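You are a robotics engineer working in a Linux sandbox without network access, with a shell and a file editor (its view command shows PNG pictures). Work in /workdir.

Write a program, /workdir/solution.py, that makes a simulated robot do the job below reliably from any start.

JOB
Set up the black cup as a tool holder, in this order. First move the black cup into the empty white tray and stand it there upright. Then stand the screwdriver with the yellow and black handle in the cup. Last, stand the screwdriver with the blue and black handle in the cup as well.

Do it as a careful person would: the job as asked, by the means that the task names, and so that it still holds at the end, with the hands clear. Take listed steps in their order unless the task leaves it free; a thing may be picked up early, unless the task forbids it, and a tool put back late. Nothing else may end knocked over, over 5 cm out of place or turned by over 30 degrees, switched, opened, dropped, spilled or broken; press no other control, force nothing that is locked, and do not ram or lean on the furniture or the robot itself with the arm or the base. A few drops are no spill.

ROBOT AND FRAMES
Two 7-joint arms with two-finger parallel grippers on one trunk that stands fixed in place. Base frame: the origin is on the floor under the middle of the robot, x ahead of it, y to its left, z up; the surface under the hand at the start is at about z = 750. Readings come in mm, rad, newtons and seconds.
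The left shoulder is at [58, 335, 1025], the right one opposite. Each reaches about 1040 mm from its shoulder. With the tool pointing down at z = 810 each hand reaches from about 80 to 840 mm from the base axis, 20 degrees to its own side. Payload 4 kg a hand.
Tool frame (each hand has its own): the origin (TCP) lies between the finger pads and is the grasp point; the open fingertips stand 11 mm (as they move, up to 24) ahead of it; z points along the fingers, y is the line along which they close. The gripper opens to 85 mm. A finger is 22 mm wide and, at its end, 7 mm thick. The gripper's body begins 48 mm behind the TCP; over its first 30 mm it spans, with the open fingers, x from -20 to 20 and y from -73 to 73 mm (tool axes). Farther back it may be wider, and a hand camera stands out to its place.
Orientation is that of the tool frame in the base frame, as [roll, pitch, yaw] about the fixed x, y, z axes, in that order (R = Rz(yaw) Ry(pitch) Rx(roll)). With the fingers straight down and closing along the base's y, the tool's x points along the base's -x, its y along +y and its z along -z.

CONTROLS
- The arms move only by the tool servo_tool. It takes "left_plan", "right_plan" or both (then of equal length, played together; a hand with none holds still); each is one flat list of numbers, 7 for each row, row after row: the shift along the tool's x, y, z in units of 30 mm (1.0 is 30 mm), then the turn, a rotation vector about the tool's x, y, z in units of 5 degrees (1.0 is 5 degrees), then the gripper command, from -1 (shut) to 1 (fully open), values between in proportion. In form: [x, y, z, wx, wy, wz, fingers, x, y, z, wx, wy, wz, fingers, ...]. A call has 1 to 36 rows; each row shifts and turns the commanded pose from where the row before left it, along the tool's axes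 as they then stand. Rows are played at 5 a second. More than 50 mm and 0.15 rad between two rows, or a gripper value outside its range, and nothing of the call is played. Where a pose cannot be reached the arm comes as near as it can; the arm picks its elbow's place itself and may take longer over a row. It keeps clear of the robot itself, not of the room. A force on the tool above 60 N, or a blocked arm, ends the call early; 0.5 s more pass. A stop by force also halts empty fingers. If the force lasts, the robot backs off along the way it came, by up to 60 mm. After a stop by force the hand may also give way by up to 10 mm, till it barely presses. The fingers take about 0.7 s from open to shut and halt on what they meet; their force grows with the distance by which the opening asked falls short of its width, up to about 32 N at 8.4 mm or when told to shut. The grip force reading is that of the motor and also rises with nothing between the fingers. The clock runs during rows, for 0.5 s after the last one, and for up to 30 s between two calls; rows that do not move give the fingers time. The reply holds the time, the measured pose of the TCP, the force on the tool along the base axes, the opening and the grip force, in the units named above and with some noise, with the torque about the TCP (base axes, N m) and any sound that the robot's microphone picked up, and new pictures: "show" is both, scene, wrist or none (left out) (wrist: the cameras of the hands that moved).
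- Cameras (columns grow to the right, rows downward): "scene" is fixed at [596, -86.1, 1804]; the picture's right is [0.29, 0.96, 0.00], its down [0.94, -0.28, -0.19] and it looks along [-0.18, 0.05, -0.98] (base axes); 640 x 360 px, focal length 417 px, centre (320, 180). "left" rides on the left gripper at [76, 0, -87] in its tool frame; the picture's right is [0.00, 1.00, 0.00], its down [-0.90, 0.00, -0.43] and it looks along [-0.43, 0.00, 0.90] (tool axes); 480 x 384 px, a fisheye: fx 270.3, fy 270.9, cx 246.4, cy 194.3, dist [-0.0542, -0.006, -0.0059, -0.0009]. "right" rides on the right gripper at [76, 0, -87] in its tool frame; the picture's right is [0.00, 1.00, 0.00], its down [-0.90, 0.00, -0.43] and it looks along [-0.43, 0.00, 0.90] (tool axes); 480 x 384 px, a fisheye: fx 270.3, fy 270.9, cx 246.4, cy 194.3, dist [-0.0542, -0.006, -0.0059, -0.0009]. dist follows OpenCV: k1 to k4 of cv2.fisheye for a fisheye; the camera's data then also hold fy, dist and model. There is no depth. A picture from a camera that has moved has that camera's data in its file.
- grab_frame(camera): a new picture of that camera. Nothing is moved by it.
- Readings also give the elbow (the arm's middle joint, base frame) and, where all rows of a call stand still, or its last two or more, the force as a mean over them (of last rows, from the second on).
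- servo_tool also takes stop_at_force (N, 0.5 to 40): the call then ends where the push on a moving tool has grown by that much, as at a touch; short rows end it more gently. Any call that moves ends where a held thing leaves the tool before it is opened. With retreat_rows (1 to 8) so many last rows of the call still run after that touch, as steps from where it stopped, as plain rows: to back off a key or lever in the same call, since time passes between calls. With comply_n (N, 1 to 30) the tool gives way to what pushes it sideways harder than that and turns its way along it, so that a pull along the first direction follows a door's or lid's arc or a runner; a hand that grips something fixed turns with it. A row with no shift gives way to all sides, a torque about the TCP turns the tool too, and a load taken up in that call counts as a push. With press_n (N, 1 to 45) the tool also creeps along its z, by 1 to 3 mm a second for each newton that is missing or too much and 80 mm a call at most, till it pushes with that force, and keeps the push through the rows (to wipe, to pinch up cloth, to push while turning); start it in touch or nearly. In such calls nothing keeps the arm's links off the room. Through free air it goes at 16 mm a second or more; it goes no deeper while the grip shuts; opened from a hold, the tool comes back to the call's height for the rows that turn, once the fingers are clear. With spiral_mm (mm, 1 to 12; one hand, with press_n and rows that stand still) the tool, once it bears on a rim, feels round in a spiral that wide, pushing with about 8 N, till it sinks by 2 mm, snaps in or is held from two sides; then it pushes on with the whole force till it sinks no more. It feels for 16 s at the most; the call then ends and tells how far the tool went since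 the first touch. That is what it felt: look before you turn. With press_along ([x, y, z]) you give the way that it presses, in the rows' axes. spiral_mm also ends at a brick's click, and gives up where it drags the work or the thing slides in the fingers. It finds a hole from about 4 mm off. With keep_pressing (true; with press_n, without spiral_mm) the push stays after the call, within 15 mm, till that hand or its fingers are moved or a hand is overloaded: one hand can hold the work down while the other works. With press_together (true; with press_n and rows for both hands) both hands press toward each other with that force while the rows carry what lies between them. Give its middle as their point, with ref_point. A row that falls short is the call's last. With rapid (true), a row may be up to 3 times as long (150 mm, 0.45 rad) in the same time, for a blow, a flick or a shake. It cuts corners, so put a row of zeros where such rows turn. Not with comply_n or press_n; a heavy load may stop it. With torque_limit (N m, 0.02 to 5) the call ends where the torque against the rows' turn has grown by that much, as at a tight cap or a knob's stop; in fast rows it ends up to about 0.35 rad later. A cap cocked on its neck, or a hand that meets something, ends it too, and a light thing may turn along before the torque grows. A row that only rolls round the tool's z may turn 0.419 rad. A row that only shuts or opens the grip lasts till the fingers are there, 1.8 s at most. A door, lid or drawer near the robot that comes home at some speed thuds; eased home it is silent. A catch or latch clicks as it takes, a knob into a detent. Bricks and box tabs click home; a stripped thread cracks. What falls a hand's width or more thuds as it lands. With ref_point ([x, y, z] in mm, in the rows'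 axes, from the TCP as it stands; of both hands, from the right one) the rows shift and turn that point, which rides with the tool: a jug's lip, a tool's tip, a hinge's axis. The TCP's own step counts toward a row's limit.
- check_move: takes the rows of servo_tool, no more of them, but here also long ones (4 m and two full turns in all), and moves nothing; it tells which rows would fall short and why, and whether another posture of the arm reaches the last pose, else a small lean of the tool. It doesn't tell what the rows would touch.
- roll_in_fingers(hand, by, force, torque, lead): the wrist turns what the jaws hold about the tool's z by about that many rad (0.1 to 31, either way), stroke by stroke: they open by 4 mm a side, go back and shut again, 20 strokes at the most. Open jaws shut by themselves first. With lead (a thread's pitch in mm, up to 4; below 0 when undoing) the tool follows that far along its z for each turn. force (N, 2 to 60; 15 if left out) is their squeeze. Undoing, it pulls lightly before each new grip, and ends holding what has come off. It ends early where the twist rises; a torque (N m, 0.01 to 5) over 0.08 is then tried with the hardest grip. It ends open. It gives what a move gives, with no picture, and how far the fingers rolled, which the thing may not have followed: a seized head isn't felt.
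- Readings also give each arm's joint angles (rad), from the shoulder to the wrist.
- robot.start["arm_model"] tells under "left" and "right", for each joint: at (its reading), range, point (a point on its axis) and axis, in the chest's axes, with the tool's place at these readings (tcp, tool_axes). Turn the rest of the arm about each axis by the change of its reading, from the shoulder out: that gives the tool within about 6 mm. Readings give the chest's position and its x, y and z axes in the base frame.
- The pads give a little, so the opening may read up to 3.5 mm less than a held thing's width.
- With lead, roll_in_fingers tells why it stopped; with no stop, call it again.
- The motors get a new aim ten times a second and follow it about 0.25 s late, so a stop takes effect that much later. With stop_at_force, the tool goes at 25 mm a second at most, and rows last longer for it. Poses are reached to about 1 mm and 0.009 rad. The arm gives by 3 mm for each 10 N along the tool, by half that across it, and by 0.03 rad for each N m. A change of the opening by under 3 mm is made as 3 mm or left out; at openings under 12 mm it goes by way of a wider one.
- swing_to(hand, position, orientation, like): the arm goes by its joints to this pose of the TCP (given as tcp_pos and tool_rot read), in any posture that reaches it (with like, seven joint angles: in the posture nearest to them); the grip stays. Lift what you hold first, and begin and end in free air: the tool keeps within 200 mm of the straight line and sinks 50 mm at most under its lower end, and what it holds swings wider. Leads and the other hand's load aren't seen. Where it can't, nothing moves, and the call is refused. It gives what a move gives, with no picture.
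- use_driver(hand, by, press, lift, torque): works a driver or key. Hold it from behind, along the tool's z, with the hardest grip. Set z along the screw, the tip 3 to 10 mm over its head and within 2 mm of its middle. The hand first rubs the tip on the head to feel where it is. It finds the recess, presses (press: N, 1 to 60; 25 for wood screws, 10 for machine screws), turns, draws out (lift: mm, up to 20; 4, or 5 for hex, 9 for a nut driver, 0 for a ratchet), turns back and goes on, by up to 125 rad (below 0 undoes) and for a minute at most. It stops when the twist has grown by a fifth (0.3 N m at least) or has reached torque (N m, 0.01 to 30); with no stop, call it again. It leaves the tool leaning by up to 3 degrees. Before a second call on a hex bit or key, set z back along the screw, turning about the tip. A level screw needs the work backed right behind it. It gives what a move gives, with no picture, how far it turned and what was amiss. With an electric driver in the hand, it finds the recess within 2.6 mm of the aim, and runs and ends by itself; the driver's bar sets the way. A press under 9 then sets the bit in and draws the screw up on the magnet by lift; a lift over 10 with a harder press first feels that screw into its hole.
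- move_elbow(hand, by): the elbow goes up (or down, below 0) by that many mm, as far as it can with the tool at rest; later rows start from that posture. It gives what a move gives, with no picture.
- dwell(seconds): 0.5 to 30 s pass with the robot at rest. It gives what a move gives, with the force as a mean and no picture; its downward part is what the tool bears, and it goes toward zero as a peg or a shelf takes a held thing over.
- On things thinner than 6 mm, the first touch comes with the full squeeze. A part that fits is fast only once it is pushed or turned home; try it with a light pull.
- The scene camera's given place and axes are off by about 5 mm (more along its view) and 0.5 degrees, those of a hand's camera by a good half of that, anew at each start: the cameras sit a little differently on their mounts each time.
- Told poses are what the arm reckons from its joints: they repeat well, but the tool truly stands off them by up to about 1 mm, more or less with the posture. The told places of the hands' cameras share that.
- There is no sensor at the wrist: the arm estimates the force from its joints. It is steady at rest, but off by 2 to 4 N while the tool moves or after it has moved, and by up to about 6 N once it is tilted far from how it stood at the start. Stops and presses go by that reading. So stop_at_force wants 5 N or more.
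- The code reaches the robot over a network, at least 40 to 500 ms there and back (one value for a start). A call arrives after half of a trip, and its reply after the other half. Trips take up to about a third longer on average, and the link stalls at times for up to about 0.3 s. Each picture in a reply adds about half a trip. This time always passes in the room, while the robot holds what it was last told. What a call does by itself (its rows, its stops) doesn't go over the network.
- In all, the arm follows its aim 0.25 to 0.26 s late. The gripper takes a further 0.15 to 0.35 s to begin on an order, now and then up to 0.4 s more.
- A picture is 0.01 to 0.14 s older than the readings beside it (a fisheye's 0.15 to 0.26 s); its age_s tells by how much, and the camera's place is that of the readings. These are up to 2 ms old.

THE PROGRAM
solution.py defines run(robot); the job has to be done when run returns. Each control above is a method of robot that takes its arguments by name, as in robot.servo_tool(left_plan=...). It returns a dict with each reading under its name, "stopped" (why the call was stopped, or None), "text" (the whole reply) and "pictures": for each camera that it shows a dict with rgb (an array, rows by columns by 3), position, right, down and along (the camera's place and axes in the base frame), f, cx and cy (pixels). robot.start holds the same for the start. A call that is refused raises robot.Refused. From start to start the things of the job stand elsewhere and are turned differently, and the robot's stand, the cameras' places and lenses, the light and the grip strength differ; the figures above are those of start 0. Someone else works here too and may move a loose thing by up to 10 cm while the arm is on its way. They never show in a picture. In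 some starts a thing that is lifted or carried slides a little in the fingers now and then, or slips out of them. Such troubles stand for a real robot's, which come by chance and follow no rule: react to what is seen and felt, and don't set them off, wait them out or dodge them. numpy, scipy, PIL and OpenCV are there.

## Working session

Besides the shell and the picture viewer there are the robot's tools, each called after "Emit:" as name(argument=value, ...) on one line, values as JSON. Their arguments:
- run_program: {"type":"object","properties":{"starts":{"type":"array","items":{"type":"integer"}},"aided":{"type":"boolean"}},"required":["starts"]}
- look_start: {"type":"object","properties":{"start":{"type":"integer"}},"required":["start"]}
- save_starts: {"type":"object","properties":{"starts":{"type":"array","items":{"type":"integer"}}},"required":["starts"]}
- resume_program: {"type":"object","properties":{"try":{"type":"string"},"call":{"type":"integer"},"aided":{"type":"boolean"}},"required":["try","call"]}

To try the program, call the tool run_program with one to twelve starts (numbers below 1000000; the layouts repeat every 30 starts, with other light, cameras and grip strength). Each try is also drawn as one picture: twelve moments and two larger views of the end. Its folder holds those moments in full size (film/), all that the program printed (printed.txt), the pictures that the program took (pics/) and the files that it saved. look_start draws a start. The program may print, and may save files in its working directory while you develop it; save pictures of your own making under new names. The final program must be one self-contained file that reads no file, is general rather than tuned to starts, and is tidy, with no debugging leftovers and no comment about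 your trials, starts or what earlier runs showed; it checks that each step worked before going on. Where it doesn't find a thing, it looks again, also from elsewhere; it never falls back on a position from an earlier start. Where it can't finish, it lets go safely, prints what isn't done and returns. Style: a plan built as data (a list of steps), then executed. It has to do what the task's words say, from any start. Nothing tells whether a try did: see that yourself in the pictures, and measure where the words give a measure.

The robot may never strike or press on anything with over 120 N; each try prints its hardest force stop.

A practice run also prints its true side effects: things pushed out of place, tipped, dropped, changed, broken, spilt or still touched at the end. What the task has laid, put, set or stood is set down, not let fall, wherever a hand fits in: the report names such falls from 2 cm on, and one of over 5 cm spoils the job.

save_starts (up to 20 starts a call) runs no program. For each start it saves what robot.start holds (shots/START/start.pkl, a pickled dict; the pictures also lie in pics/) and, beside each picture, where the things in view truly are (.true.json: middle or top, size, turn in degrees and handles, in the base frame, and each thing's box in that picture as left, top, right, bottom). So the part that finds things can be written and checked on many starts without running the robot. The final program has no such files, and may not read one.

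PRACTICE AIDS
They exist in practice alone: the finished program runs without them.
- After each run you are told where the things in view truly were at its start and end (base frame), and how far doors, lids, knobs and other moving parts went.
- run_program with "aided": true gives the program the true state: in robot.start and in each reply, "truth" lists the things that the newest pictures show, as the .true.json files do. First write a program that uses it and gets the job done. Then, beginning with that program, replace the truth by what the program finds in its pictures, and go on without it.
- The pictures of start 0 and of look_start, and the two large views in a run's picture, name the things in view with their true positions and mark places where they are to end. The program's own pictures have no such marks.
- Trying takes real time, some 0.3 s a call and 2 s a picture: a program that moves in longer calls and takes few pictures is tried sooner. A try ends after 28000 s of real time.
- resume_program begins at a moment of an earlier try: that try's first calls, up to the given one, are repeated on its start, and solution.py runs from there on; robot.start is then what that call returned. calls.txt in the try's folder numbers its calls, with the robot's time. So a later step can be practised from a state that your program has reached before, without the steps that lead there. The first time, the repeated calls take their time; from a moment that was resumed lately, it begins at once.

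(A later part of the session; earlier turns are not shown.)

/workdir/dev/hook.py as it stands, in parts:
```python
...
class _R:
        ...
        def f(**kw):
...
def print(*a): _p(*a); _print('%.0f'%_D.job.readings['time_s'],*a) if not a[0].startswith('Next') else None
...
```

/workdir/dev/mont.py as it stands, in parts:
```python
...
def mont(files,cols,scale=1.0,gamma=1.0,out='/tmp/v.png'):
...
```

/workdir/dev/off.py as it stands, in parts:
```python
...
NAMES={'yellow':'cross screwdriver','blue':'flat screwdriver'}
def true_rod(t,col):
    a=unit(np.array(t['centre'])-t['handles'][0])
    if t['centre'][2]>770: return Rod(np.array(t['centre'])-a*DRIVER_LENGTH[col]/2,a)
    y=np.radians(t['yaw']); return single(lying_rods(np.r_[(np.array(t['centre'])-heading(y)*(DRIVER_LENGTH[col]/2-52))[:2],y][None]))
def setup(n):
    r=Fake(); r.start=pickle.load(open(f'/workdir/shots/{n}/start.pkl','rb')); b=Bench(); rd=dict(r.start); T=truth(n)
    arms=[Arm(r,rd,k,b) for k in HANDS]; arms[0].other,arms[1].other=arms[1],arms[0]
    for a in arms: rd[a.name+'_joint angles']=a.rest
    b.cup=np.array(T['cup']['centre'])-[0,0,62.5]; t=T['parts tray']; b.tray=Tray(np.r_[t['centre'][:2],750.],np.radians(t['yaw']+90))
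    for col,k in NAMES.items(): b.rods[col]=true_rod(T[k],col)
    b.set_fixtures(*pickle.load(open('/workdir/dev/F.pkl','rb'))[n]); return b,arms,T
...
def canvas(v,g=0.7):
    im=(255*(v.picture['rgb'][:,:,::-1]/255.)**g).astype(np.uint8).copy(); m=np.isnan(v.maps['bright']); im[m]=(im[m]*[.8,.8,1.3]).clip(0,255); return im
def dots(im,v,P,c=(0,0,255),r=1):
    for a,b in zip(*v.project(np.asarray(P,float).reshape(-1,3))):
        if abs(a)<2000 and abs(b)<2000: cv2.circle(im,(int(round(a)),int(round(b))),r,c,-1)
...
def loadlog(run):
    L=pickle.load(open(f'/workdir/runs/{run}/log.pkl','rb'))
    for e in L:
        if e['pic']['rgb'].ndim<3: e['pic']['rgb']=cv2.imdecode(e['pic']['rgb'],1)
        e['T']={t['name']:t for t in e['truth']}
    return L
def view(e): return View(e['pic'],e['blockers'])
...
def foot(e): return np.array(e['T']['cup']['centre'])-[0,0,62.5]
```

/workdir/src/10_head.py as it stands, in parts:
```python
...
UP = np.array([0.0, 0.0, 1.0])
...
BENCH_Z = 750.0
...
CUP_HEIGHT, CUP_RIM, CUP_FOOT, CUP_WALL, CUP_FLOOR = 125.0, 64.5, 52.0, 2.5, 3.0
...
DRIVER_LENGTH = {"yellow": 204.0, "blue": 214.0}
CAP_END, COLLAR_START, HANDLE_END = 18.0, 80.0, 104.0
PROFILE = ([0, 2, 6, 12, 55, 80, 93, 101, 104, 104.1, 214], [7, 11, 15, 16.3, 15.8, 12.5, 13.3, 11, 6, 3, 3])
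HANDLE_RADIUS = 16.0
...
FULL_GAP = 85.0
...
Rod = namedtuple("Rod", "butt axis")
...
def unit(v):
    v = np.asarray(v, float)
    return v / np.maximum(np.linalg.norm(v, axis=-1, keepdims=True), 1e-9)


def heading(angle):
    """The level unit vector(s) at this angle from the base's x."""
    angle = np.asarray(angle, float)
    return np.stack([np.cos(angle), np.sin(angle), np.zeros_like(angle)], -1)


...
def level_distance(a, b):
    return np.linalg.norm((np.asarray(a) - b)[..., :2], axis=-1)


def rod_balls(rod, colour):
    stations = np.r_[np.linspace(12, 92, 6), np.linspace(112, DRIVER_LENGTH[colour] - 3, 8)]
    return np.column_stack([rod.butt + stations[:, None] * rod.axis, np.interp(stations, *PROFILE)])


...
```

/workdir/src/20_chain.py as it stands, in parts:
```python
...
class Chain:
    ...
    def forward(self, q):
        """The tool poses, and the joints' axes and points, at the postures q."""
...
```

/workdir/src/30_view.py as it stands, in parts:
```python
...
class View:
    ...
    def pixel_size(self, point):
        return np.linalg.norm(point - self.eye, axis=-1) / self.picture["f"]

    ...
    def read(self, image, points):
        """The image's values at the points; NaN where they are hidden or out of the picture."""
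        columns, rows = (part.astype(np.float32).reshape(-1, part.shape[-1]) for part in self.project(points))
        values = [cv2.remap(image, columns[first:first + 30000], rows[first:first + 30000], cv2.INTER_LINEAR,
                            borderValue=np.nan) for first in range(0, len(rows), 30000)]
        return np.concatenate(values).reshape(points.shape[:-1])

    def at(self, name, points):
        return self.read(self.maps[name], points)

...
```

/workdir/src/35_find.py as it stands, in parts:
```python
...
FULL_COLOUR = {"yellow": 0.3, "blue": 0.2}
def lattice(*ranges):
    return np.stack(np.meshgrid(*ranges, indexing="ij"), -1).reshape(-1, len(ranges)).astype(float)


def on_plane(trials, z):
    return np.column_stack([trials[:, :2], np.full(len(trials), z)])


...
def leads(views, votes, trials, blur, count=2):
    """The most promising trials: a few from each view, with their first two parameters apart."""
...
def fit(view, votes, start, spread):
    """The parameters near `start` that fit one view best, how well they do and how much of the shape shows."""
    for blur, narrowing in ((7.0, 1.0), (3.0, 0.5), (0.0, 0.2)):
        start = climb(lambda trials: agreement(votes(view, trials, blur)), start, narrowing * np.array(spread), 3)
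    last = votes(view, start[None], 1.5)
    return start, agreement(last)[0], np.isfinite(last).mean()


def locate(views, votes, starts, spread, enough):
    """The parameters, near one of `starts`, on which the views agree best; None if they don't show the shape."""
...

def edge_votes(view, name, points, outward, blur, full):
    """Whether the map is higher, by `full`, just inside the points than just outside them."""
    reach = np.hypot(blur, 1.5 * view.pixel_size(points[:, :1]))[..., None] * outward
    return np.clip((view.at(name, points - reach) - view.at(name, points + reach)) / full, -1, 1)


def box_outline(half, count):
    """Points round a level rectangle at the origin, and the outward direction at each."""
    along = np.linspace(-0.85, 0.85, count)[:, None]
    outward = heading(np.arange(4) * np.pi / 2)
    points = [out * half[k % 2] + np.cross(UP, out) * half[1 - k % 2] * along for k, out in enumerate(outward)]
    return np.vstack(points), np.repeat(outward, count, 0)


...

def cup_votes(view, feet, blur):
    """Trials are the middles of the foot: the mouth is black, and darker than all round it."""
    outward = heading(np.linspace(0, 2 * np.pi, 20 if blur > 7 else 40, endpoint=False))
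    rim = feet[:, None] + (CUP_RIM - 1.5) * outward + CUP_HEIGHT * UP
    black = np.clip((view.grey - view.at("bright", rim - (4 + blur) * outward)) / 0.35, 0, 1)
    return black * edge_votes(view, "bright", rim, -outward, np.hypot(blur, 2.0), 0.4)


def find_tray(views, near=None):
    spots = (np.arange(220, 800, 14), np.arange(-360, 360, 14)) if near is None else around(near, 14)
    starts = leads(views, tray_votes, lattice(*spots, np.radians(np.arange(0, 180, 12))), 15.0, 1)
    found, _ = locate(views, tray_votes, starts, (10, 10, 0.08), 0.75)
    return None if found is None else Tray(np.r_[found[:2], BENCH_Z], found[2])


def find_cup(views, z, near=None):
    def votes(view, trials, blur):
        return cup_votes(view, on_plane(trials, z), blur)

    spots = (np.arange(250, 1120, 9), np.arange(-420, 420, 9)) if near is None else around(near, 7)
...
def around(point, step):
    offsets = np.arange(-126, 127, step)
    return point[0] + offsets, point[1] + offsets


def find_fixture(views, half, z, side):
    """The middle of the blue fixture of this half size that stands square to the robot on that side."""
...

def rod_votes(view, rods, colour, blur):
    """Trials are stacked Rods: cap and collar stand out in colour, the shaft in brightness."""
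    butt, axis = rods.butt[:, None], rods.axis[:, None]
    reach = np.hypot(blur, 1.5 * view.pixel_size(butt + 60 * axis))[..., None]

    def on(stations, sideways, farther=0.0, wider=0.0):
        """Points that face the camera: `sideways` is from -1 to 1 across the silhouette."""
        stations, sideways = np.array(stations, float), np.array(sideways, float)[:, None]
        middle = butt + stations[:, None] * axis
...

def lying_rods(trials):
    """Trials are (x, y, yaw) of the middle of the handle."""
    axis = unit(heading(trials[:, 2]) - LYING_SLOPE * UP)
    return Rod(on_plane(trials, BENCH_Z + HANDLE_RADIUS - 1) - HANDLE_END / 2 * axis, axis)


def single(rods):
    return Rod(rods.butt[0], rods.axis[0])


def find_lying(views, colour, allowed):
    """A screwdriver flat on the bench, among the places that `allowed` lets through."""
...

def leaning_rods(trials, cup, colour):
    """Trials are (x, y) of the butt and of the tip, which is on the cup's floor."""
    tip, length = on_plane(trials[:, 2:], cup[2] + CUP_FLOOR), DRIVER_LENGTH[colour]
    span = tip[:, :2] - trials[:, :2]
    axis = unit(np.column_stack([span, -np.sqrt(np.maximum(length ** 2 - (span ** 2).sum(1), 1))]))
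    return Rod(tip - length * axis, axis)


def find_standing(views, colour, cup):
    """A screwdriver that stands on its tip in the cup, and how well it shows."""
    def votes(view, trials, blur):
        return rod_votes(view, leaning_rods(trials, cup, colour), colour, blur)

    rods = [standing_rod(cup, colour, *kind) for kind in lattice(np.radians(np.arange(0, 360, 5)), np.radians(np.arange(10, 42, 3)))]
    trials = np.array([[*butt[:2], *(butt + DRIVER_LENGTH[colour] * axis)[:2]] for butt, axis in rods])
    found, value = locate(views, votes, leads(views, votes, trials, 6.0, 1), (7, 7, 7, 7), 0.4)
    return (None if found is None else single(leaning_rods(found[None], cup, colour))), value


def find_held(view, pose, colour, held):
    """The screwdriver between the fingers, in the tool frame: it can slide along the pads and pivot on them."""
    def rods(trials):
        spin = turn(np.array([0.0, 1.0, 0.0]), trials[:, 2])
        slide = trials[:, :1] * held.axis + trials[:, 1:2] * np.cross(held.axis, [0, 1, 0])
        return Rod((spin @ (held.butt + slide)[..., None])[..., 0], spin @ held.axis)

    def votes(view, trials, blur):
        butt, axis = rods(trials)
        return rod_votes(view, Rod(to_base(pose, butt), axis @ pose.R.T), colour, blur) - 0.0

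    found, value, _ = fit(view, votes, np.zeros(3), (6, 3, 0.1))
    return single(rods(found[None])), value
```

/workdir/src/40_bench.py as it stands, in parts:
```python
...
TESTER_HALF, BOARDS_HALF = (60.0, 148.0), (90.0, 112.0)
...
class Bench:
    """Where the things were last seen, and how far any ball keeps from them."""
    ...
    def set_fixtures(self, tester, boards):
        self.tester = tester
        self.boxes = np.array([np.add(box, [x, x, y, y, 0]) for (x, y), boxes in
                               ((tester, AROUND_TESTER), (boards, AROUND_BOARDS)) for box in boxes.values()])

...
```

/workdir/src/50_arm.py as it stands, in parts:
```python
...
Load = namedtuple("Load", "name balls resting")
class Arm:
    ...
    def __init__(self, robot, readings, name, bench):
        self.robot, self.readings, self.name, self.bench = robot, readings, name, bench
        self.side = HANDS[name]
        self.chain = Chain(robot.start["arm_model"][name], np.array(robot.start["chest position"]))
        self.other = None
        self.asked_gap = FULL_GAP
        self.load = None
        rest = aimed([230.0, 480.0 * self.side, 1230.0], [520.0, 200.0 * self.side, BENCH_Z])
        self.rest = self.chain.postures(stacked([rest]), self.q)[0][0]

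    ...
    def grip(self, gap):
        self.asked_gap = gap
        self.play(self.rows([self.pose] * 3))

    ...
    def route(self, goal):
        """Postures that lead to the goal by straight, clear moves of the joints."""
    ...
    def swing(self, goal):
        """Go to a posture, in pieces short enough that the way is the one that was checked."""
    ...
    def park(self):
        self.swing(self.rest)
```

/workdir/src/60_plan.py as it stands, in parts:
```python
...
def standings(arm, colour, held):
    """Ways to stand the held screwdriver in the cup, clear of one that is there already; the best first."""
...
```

View /tmp/v.png

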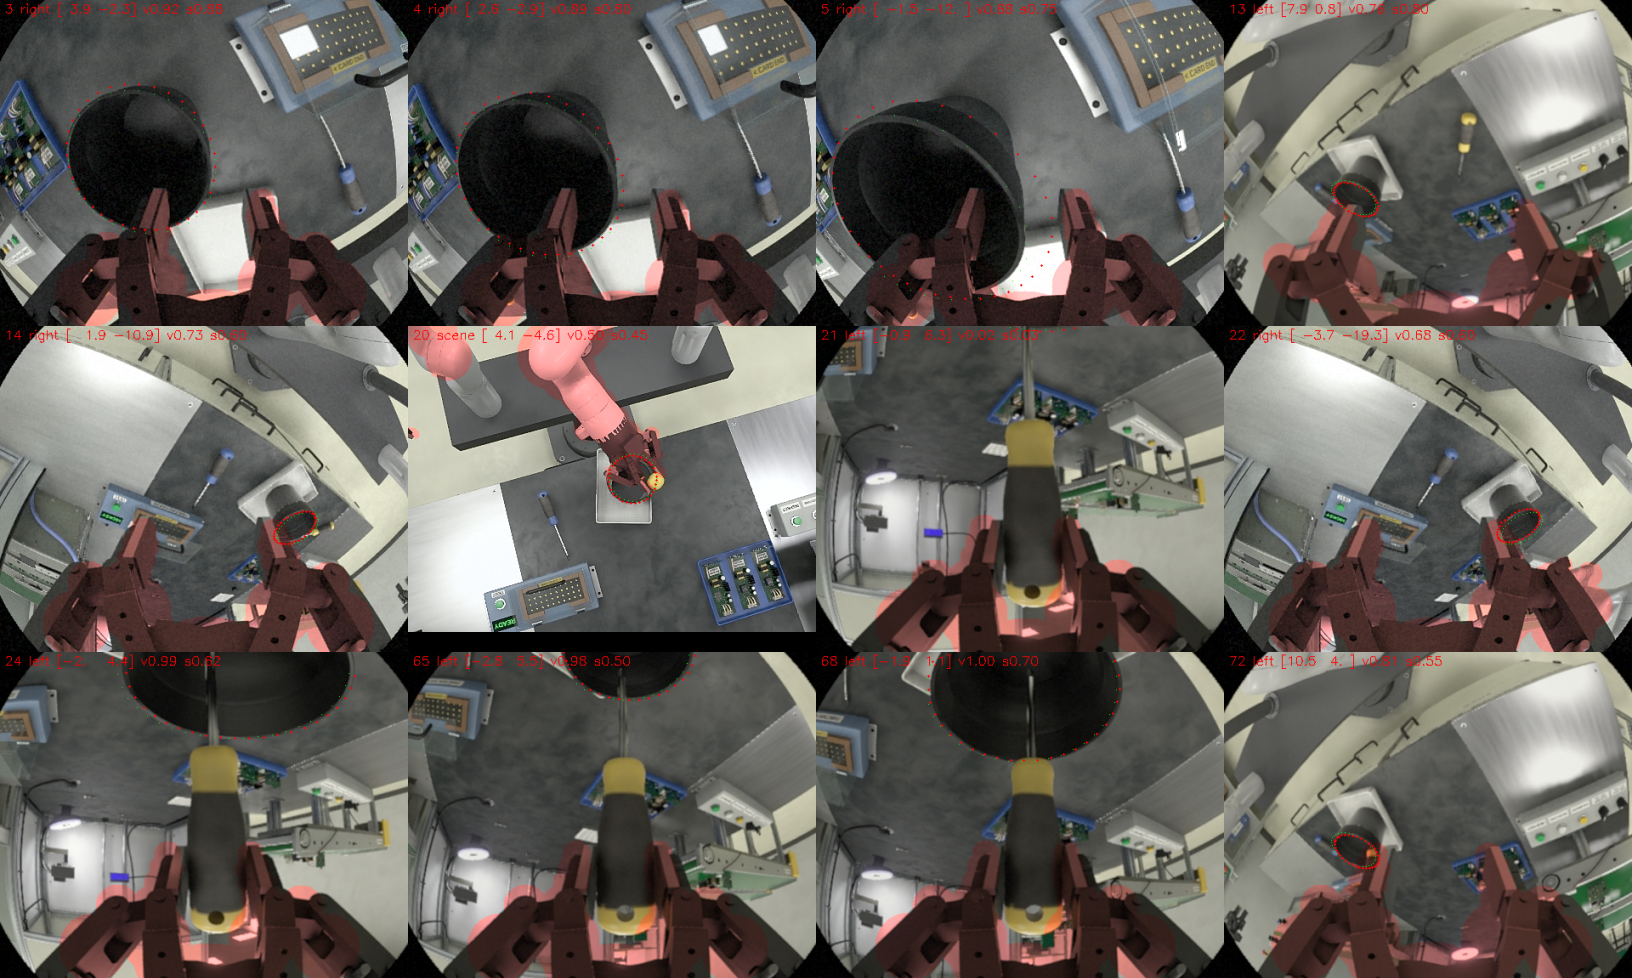

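```bash
cd /workdir && python3 - <<'E'
s=open('src/35_find.py').read()
a=s.index('def edge_votes('); b=s.index('def box_outline(')
s=s[:a]+'''def edge_votes(view, name, points, outward, blur, full):
    """Whether the map is higher, by `full`, just inside the points than just outside them."""
    sight = unit(points - view.eye)
    outward = unit(outward - sight * (outward * sight).sum(-1, keepdims=True))
    reach = np.hypot(blur, 1.5 * view.pixel_size(points[:, :1]))[..., None] * outward
    return np.clip((view.at(name, points - reach) - view.at(name, points + reach)) / full, -1, 1)


'''+s[b:]
a=s.index('def cup_votes('); b=s.index('def find_tray(')
s=s[:a]+'''def cup_votes(view, feet, blur):
    """Trials are the middles of the foot: the mouth is black, and the outer wall darker than the bench."""
    x, y, z = (view.eye - feet).T[..., None]
    taper = (CUP_RIM - CUP_FOOT) / CUP_HEIGHT
    facing, flank = np.arctan2(y, x), np.arccos(np.minimum(1, (CUP_FOOT + taper * z) / np.hypot(x, y)))
    round_rim = np.linspace(-np.pi, np.pi, 16 if blur > 7 else 36, endpoint=False)
    outward = heading(facing + round_rim)
    rim = feet[:, None] + (CUP_RIM - 1.5) * outward + CUP_HEIGHT * UP
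    black = np.clip((view.grey - view.at("bright", rim - (4 + blur) * outward)) / 0.35, 0, 1)
    full = np.where(np.abs(round_rim) < flank, 0.25, 0.45)
    mouth = black * edge_votes(view, "bright", rim, -outward, np.hypot(blur, 1.5), full)
    aside, down = np.array([(-1, 0.3), (-1, 0.6), (-1, 0.9), (-0.6, 1), (-0.2, 1), (0.2, 1), (0.6, 1), (1, 0.9), (1, 0.6), (1, 0.3)]).T
    height = CUP_HEIGHT * (1 - down * np.minimum(1, flank / 0.3))
    outward = heading(facing + aside * flank)
    wall = feet[:, None] + (CUP_FOOT + taper * height)[..., None] * outward + height[..., None] * UP
    return np.hstack([mouth, edge_votes(view, "bright", wall, -outward, np.hypot(blur, 2.5), 0.3)])


'''+s[b:]
a=s.index('def rod_votes('); b=s.index('def lying_rods(')
s=s[:a]+'''def rod_votes(view, rods, colour, blur, cap_only=False):
    """Trials are stacked Rods: cap and collar stand out in colour, the shaft in brightness."""
    butt, axis = rods.butt[:, None], rods.axis[:, None]
    blur = min(blur, 7.0)

    def edges(name, stations, sideways, outward, wider=0.0):
        """Votes at points of the surface that face the camera; `sideways` is from -1 to 1 across the silhouette."""
        stations, sideways = np.broadcast_arrays(np.array(stations, float), np.array(sideways, float))
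        middle = butt + stations[:, None] * axis
        across = unit(np.cross(axis, view.eye - middle))
        facing = np.cross(across, axis)
        points = middle + (np.interp(stations, *PROFILE) + wider)[:, None] * (
            sideways[:, None] * across + np.sqrt(1 - sideways ** 2)[:, None] * facing)
        if name == "bright":
            return view.at(name, points)
        return edge_votes(view, name, points, outward * axis if outward else sideways[:, None] * across, blur, FULL_COLOUR[name])

    def end(station, outward):
        """Votes at a rounded end of the handle, taken as a flat ball round this station."""
        middle = butt + station * axis
        sight = unit(middle - view.eye)
        across = unit(np.cross(axis, sight))
        ways = unit(outward * np.cross(sight, across) + np.array([[-0.5], [0.5]]) * across)
        slant = (ways * axis).sum(-1, keepdims=True)
        radius = np.sqrt(np.interp(station, *PROFILE) ** 2 * (1 - slant ** 2) + (10 * slant) ** 2)
        return edge_votes(view, colour, middle + radius * ways, ways, blur, FULL_COLOUR[colour])

    votes = [end(10, -1), edges(colour, [8, 13, 8, 13], [-1, -1, 1, 1], 0), edges(colour, CAP_END, [-0.5, 0, 0.5], 1)]
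    if not cap_only:
        votes += [edges(colour, COLLAR_START, [-0.5, 0, 0.5], -1), edges(colour, [86, 96, 86, 96], [-1, -1, 1, 1], 0),
                  end(HANDLE_END - 10, 1)]
    if not cap_only and blur < 5:
        shaft = np.linspace(120, DRIVER_LENGTH[colour] - 22, 5)
        reach = 2 + np.hypot(blur, 1.5 * view.pixel_size(rods.butt[0]))
        left, middle, right = (edges("bright", shaft, side, 0, reach * abs(side)) for side in (-1, 0, 1))
        votes.append(np.clip((np.abs(2 * middle - left - right) - np.abs(left - right)) / 0.6, 0, 1))
    return np.hstack(votes)


'''+s[b:]
a=s.index('def leaning_rods('); b=s.index('def find_held(')
s=s[:a]+'''def leaning_rods(trials, cup, colour):
    """Trials are (x, y) of the butt of a screwdriver that has its tip on the cup's floor and leans on the rim."""
    leans, length = np.radians(np.arange(0, 50)), DRIVER_LENGTH[colour]
    tip_out = CUP_RIM - CUP_WALL - HANDLE_RADIUS / np.cos(leans) - (CUP_HEIGHT - CUP_FLOOR) * np.tan(leans)
    offset = on_plane(trials - cup[:2], 0.0)
    lean = np.interp(np.linalg.norm(offset, axis=1), tip_out + length * np.sin(leans), leans)[:, None]
    return Rod(cup + offset + (CUP_FLOOR + length * np.cos(lean)) * UP, -np.sin(lean) * unit(offset) - np.cos(lean) * UP)


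def find_standing(views, colour, cup):
    """A screwdriver that stands on its tip in the cup, told by its cap, and how well it shows."""
    def votes(view, trials, blur):
        return rod_votes(view, leaning_rods(trials, cup, colour), colour, blur, cap_only=True)

    trials = lattice(*around(cup, 6))
    trials = trials[np.abs(level_distance(trials, cup[:2]) - 78) < 32]
    found, value = locate(views, votes, leads(views, votes, trials, 6.0), (6, 6), 0.6)
    return (None if found is None else single(leaning_rods(found[None], cup, colour))), value


'''+s[b:]
open('src/35_find.py','w').write(s)
s=open('src/50_arm.py').read()
s=s.replace("[520.0, 200.0 * self.side, BENCH_Z]","[660.0, 170.0 * self.side, BENCH_Z]")
s=s.replace('''        self.swing(self.rest)
''','''        self.swing(self.rest)
        if self.asked_gap < FULL_GAP:
            self.grip(FULL_GAP)
''')
open('src/50_arm.py','w').write(s)
E
cat > /tmp/t8.py <<'E'
exec(open('/workdir/dev/off.py').read())
ims=[]
for run,ii in (('008_start0',(86,87,88)),('008_start1',(49,50,51)),('008_start1',(27,28,29))):
    L=loadlog(run); V=[view(L[i]) for i in ii]; e=L[ii[-1]]; b=Bench(); b.set_fixtures(find_fixture(V,TESTER_HALF,785,-1),find_fixture(V,BOARDS_HALF,768,1)); cup=find_cup(V,754.)
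    R=[(col,k,f) for col in NAMES for k,f in (('L',find_lying(V,col,b.is_open)),('S',find_standing(V,col,cup)))]
    print(run,cup-foot(e),[(c,k,round(f[1],2)) for c,k,f in R])
    for v in V:
        im=canvas(v)
        for col,k,(r,val) in R:
            if r is not None: dots(im,v,r.butt+np.array([0,9,18,80,92,104,140,170,200])[:,None]*r.axis,(0,0,255) if k=='L' else (0,255,0))
        ims.append(im[:,:480] if im.shape[1]==480 else im[:,80:560])
mont(ims,3,1.1)
E
python3 /tmp/t8.py; python3 - <<'E'
exec(open('/workdir/dev/off.py').read())
for run in ('008_start0','008_start1','007_start0','007_start1'):
    if run[2]=='7': continue
    L=loadlog(run); o=[]
    for i,e in enumerate(L):
        if any(l and l[0]=='cup' for l in e['load'].values()) or e['tag'] in('see_held','see_screwdriver','pick_screwdriver'): continue
        v=view(e); c=foot(e); f=fit(v,lambda view,tr,b: cup_votes(view,on_plane(tr,c[2]),b),c[:2]+[5,-5],(10,10))
        if f[1]>0.45: o.append('%d%s d%.0f e%.0f v%.2f s%.1f'%(i,e['cam'][0],np.linalg.norm(v.eye-c),level_distance(f[0],c[:2]),f[1],f[2]))
    print(run,' | '.join(o))
E
```

```text
008_start0 [ 3.1 -7.5 -0.5] [('yellow', 'L', 0.0), ('yellow', 'S', np.float64(0.59)), ('blue', 'L', np.float64(0.64)), ('blue', 'S', np.float64(0.67))]
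008_start1 [ 2.8  4.7 -0.5] [('yellow', 'L', np.float64(0.24)), ('yellow', 'S', np.float64(0.55)), ('blue', 'L', np.float64(0.71)), ('blue', 'S', np.float64(0.58))]
008_start1 [ 1.4  1.  -0.5] [('yellow', 'L', np.float64(0.21)), ('yellow', 'S', np.float64(0.5)), ('blue', 'L', np.float64(0.9)), ('blue', 'S', np.float64(0.48))]
008_start0 0s d1059 e12 v1.00 s1.0 | 1l d814 e6 v0.87 s1.0 | 2r d801 e18 v0.61 s1.0 | 3r d297 e4 v0.84 s0.9 | 4r d269 e4 v0.85 s0.8 | 5r d227 e2 v0.64 s0.8 | 12s d1067 e10 v0.94 s1.0 | 13l d693 e8 v0.82 s0.8 | 14r d720 e11 v0.77 s0.7 | 20s d1067 e6 v0.74 s0.6 | 22r d720 e18 v0.74 s0.7 | 23s d1067 e6 v0.75 s0.6 | 24l d235 e2 v1.00 s0.5 | 25r d720 e11 v0.76 s0.6 | 28s d1067 e12 v0.71 s0.7 | 30r d720 e18 v0.75 s0.7 | 31s d1067 e6 v0.75 s0.6 | 32l d236 e2 v0.96 s0.5 | 33r d720 e12 v0.77 s0.7 | 36s d1067 e12 v0.75 s0.7 | 38r d720 e12 v0.78 s0.7 | 39s d1067 e7 v0.79 s0.5 | 40l d232 e3 v0.91 s0.5 | 41r d720 e12 v0.80 s0.7 | 44s d1067 e12 v0.73 s0.7 | 46r d720 e19 v0.76 s0.7 | 47s d1067 e12 v0.82 s0.5 | 48l d233 e4 v0.94 s0.5 | 49r d720 e12 v0.80 s0.6 | 50s d1067 e10 v0.93 s1.0 | 51l d692 e10 v0.80 s0.7 | 52r d720 e19 v0.73 s0.7 | 56s d1067 e10 v0.94 s1.0 | 57l d693 e12 v0.78 s0.7 | 58r d720 e19 v0.76 s0.7 | 64s d1067 e5 v0.62 s0.7 | 65l d355 e5 v0.77 s0.4 | 66r d720 e12 v0.77 s0.7 | 67s d1067 e6 v0.66 s0.7 | 68l d270 e3 v1.00 s0.5 | 69r d720 e12 v0.79 s0.7 | 71s d1067 e11 v0.89 s1.0 | 72l d693 e12 v0.84 s0.6 | 73r d720 e13 v0.79 s0.7 | 79s d1067 e11 v0.62 s0.6 | 80l d347 e5 v0.48 s0.2 | 81r d720 e13 v0.80 s0.7 | 82s d1067 e11 v0.72 s0.5 | 83l d260 e2 v0.87 s0.5 | 84r d720 e14 v0.76 s0.7 | 86s d1067 e13 v0.77 s1.0 | 87l d692 e7 v0.81 s0.7 | 88r d720 e15 v0.77 s0.7 | 89s d1067 e13 v0.77 s1.0 | 90l d692 e8 v0.81 s0.7 | 91r d720 e14 v0.76 s0.7 | 92s d1067 e13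 v0.77 s1.0 | 93l d692 e7 v0.81 s0.7 | 94r d720 e14 v0.75 s0.7 | 95s d1067 e13 v0.77 s1.0 | 96l d692 e7 v0.81 s0.7 | 97r d720 e13 v0.74 s0.7 | 98s d1067 e13 v0.77 s1.0 | 99l d692 e7 v0.81 s0.7 | 100r d720 e14 v0.74 s0.7
008_start1 0s d1109 e6 v1.00 s1.0 | 1l d1070 e31 v0.55 s0.9 | 2r d977 e12 v0.75 s0.7 | 3r d319 e1 v0.99 s0.8 | 4r d293 e4 v1.00 s0.8 | 5r d251 e3 v0.99 s0.8 | 12s d1233 e1 v0.97 s1.0 | 13l d634 e5 v0.69 s1.0 | 14r d823 e10 v0.81 s0.6 | 20s d1233 e1 v0.95 s1.0 | 22r d823 e5 v0.81 s0.6 | 23s d1233 e1 v0.97 s0.7 | 24l d230 e10 v0.80 s0.5 | 25r d823 e2 v0.86 s0.6 | 27s d1233 e1 v0.94 s1.0 | 28l d633 e2 v0.61 s0.8 | 29r d823 e11 v0.84 s0.6 | 34s d1233 e1 v0.94 s1.0 | 35l d633 e4 v0.61 s0.8 | 36r d823 e7 v0.85 s0.8 | 42s d1233 e3 v0.91 s0.9 | 43l d633 e2 v0.61 s0.8 | 45s d1233 e6 v0.94 s0.7 | 46l d633 e5 v0.64 s0.8 | 49s d1233 e2 v0.90 s1.0 | 50l d633 e4 v0.54 s0.8 | 51r d823 e5 v0.73 s0.8
```

View /tmp/v.png

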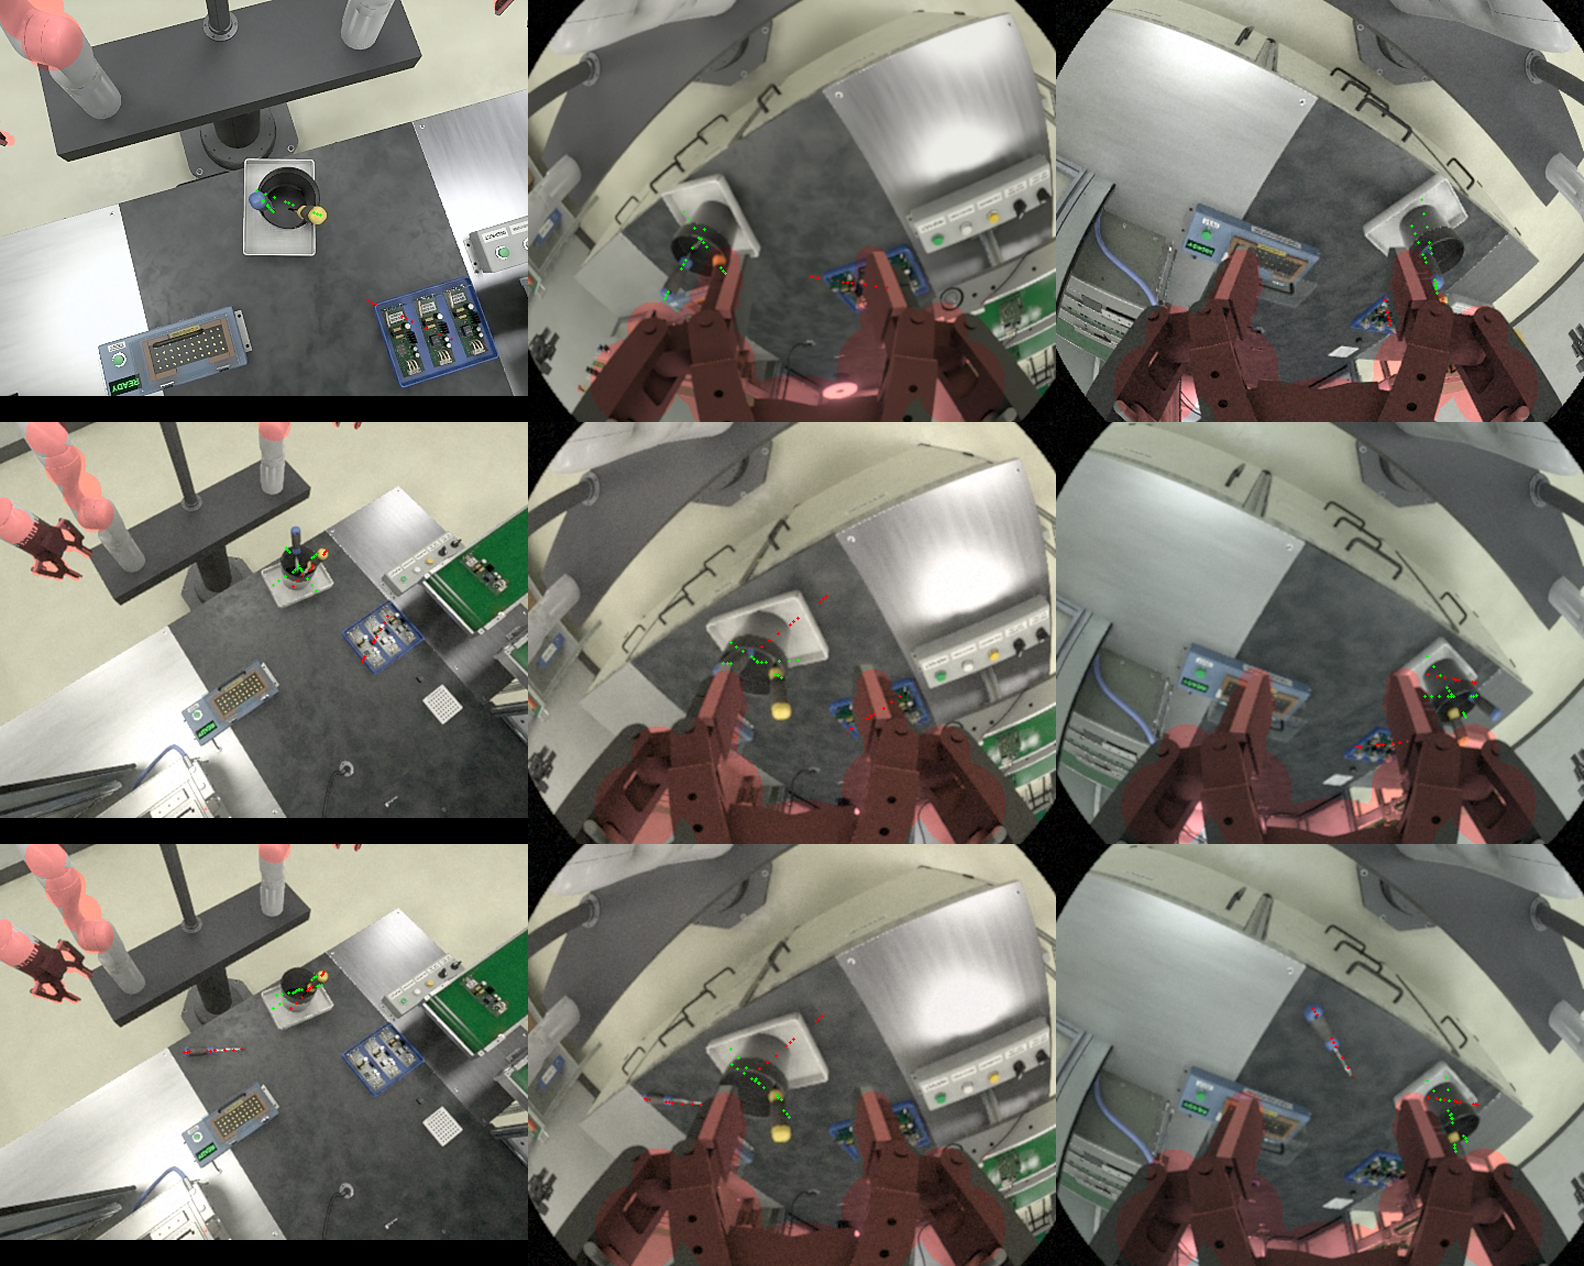

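```bash
cd /workdir && sed -n 76,80p runs/008_start1/calls.txt | cut -c1-420; cat > /tmp/t9.py <<'E'
exec(open('/workdir/dev/off.py').read())
L=loadlog('008_start1'); e=L[33]; b,arms,T=setup(1); a=arms[1]; a.readings.update(e['rd']); b.cup=np.array([485.9,152.3,754]); b.rods['yellow']=true_rod(e['T']['cross screwdriver'],'yellow')
held=Rod(np.array([-28,0,-13.]),np.array([np.cos(.82),0,np.sin(.82)])); a.load=Load('blue',rod_balls(held,'blue'),None)
w=standings(a,'blue',held)[0]; np.set_printoptions(precision=2); print(np.degrees(w.kind),a.q,a.route(w.q))
Q=a.q+np.linspace(0,1,13)[:,None]*(a.route(w.q)[0]-a.q); P,_,J=a.chain.forward(Q); np.set_printoptions(precision=0); print(np.hstack([P.p,J[:,3],J[:,5]]))
E
python3 /tmp/t9.py
```

```text
76 185.2 s grab_frame
77 187.8 s servo_tool
78 188.1 s grab_frame
79 191.9 s servo_tool
80 197.7 s swing_to
[150.  15.  30.] [-0.48  0.47  0.    2.3   1.87 -0.83 -0.51] [array([ 0.06,  0.33, -0.19,  1.49,  0.6 , -0.45, -1.28]), array([ 0.64,  0.62, -0.07,  1.  , -0.47,  1.34, -1.63])]
[[ 443. -282.  888.  227. -422. 1400.  331. -470. 1107.]
 [ 495. -284.  907.  227. -413. 1402.  355. -461. 1119.]
 [ 545. -282.  934.  226. -404. 1404.  378. -451. 1133.]
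 [ 591. -275.  967.  225. -395. 1406.  400. -437. 1148.]
 [ 633. -265. 1004.  224. -386. 1408.  420. -421. 1165.]
 [ 670. -251. 1047.  222. -377. 1410.  439. -404. 1184.]
 [ 701. -233. 1092.  219. -369. 1412.  455. -384. 1204.]
 [ 726. -214. 1141.  216. -361. 1414.  468. -362. 1226.]
 [ 745. -193. 1191.  213. -354. 1416.  478. -340. 1248.]
 [ 757. -170. 1242.  209. -346. 1418.  486. -316. 1272.]
 [ 764. -147. 1293.  205. -340. 1420.  490. -292. 1296.]
 [ 765. -124. 1343.  201. -333. 1421.  492. -268. 1321.]
 [ 761. -101. 1392.  196. -327. 1423.  490. -243. 1347.]]
```

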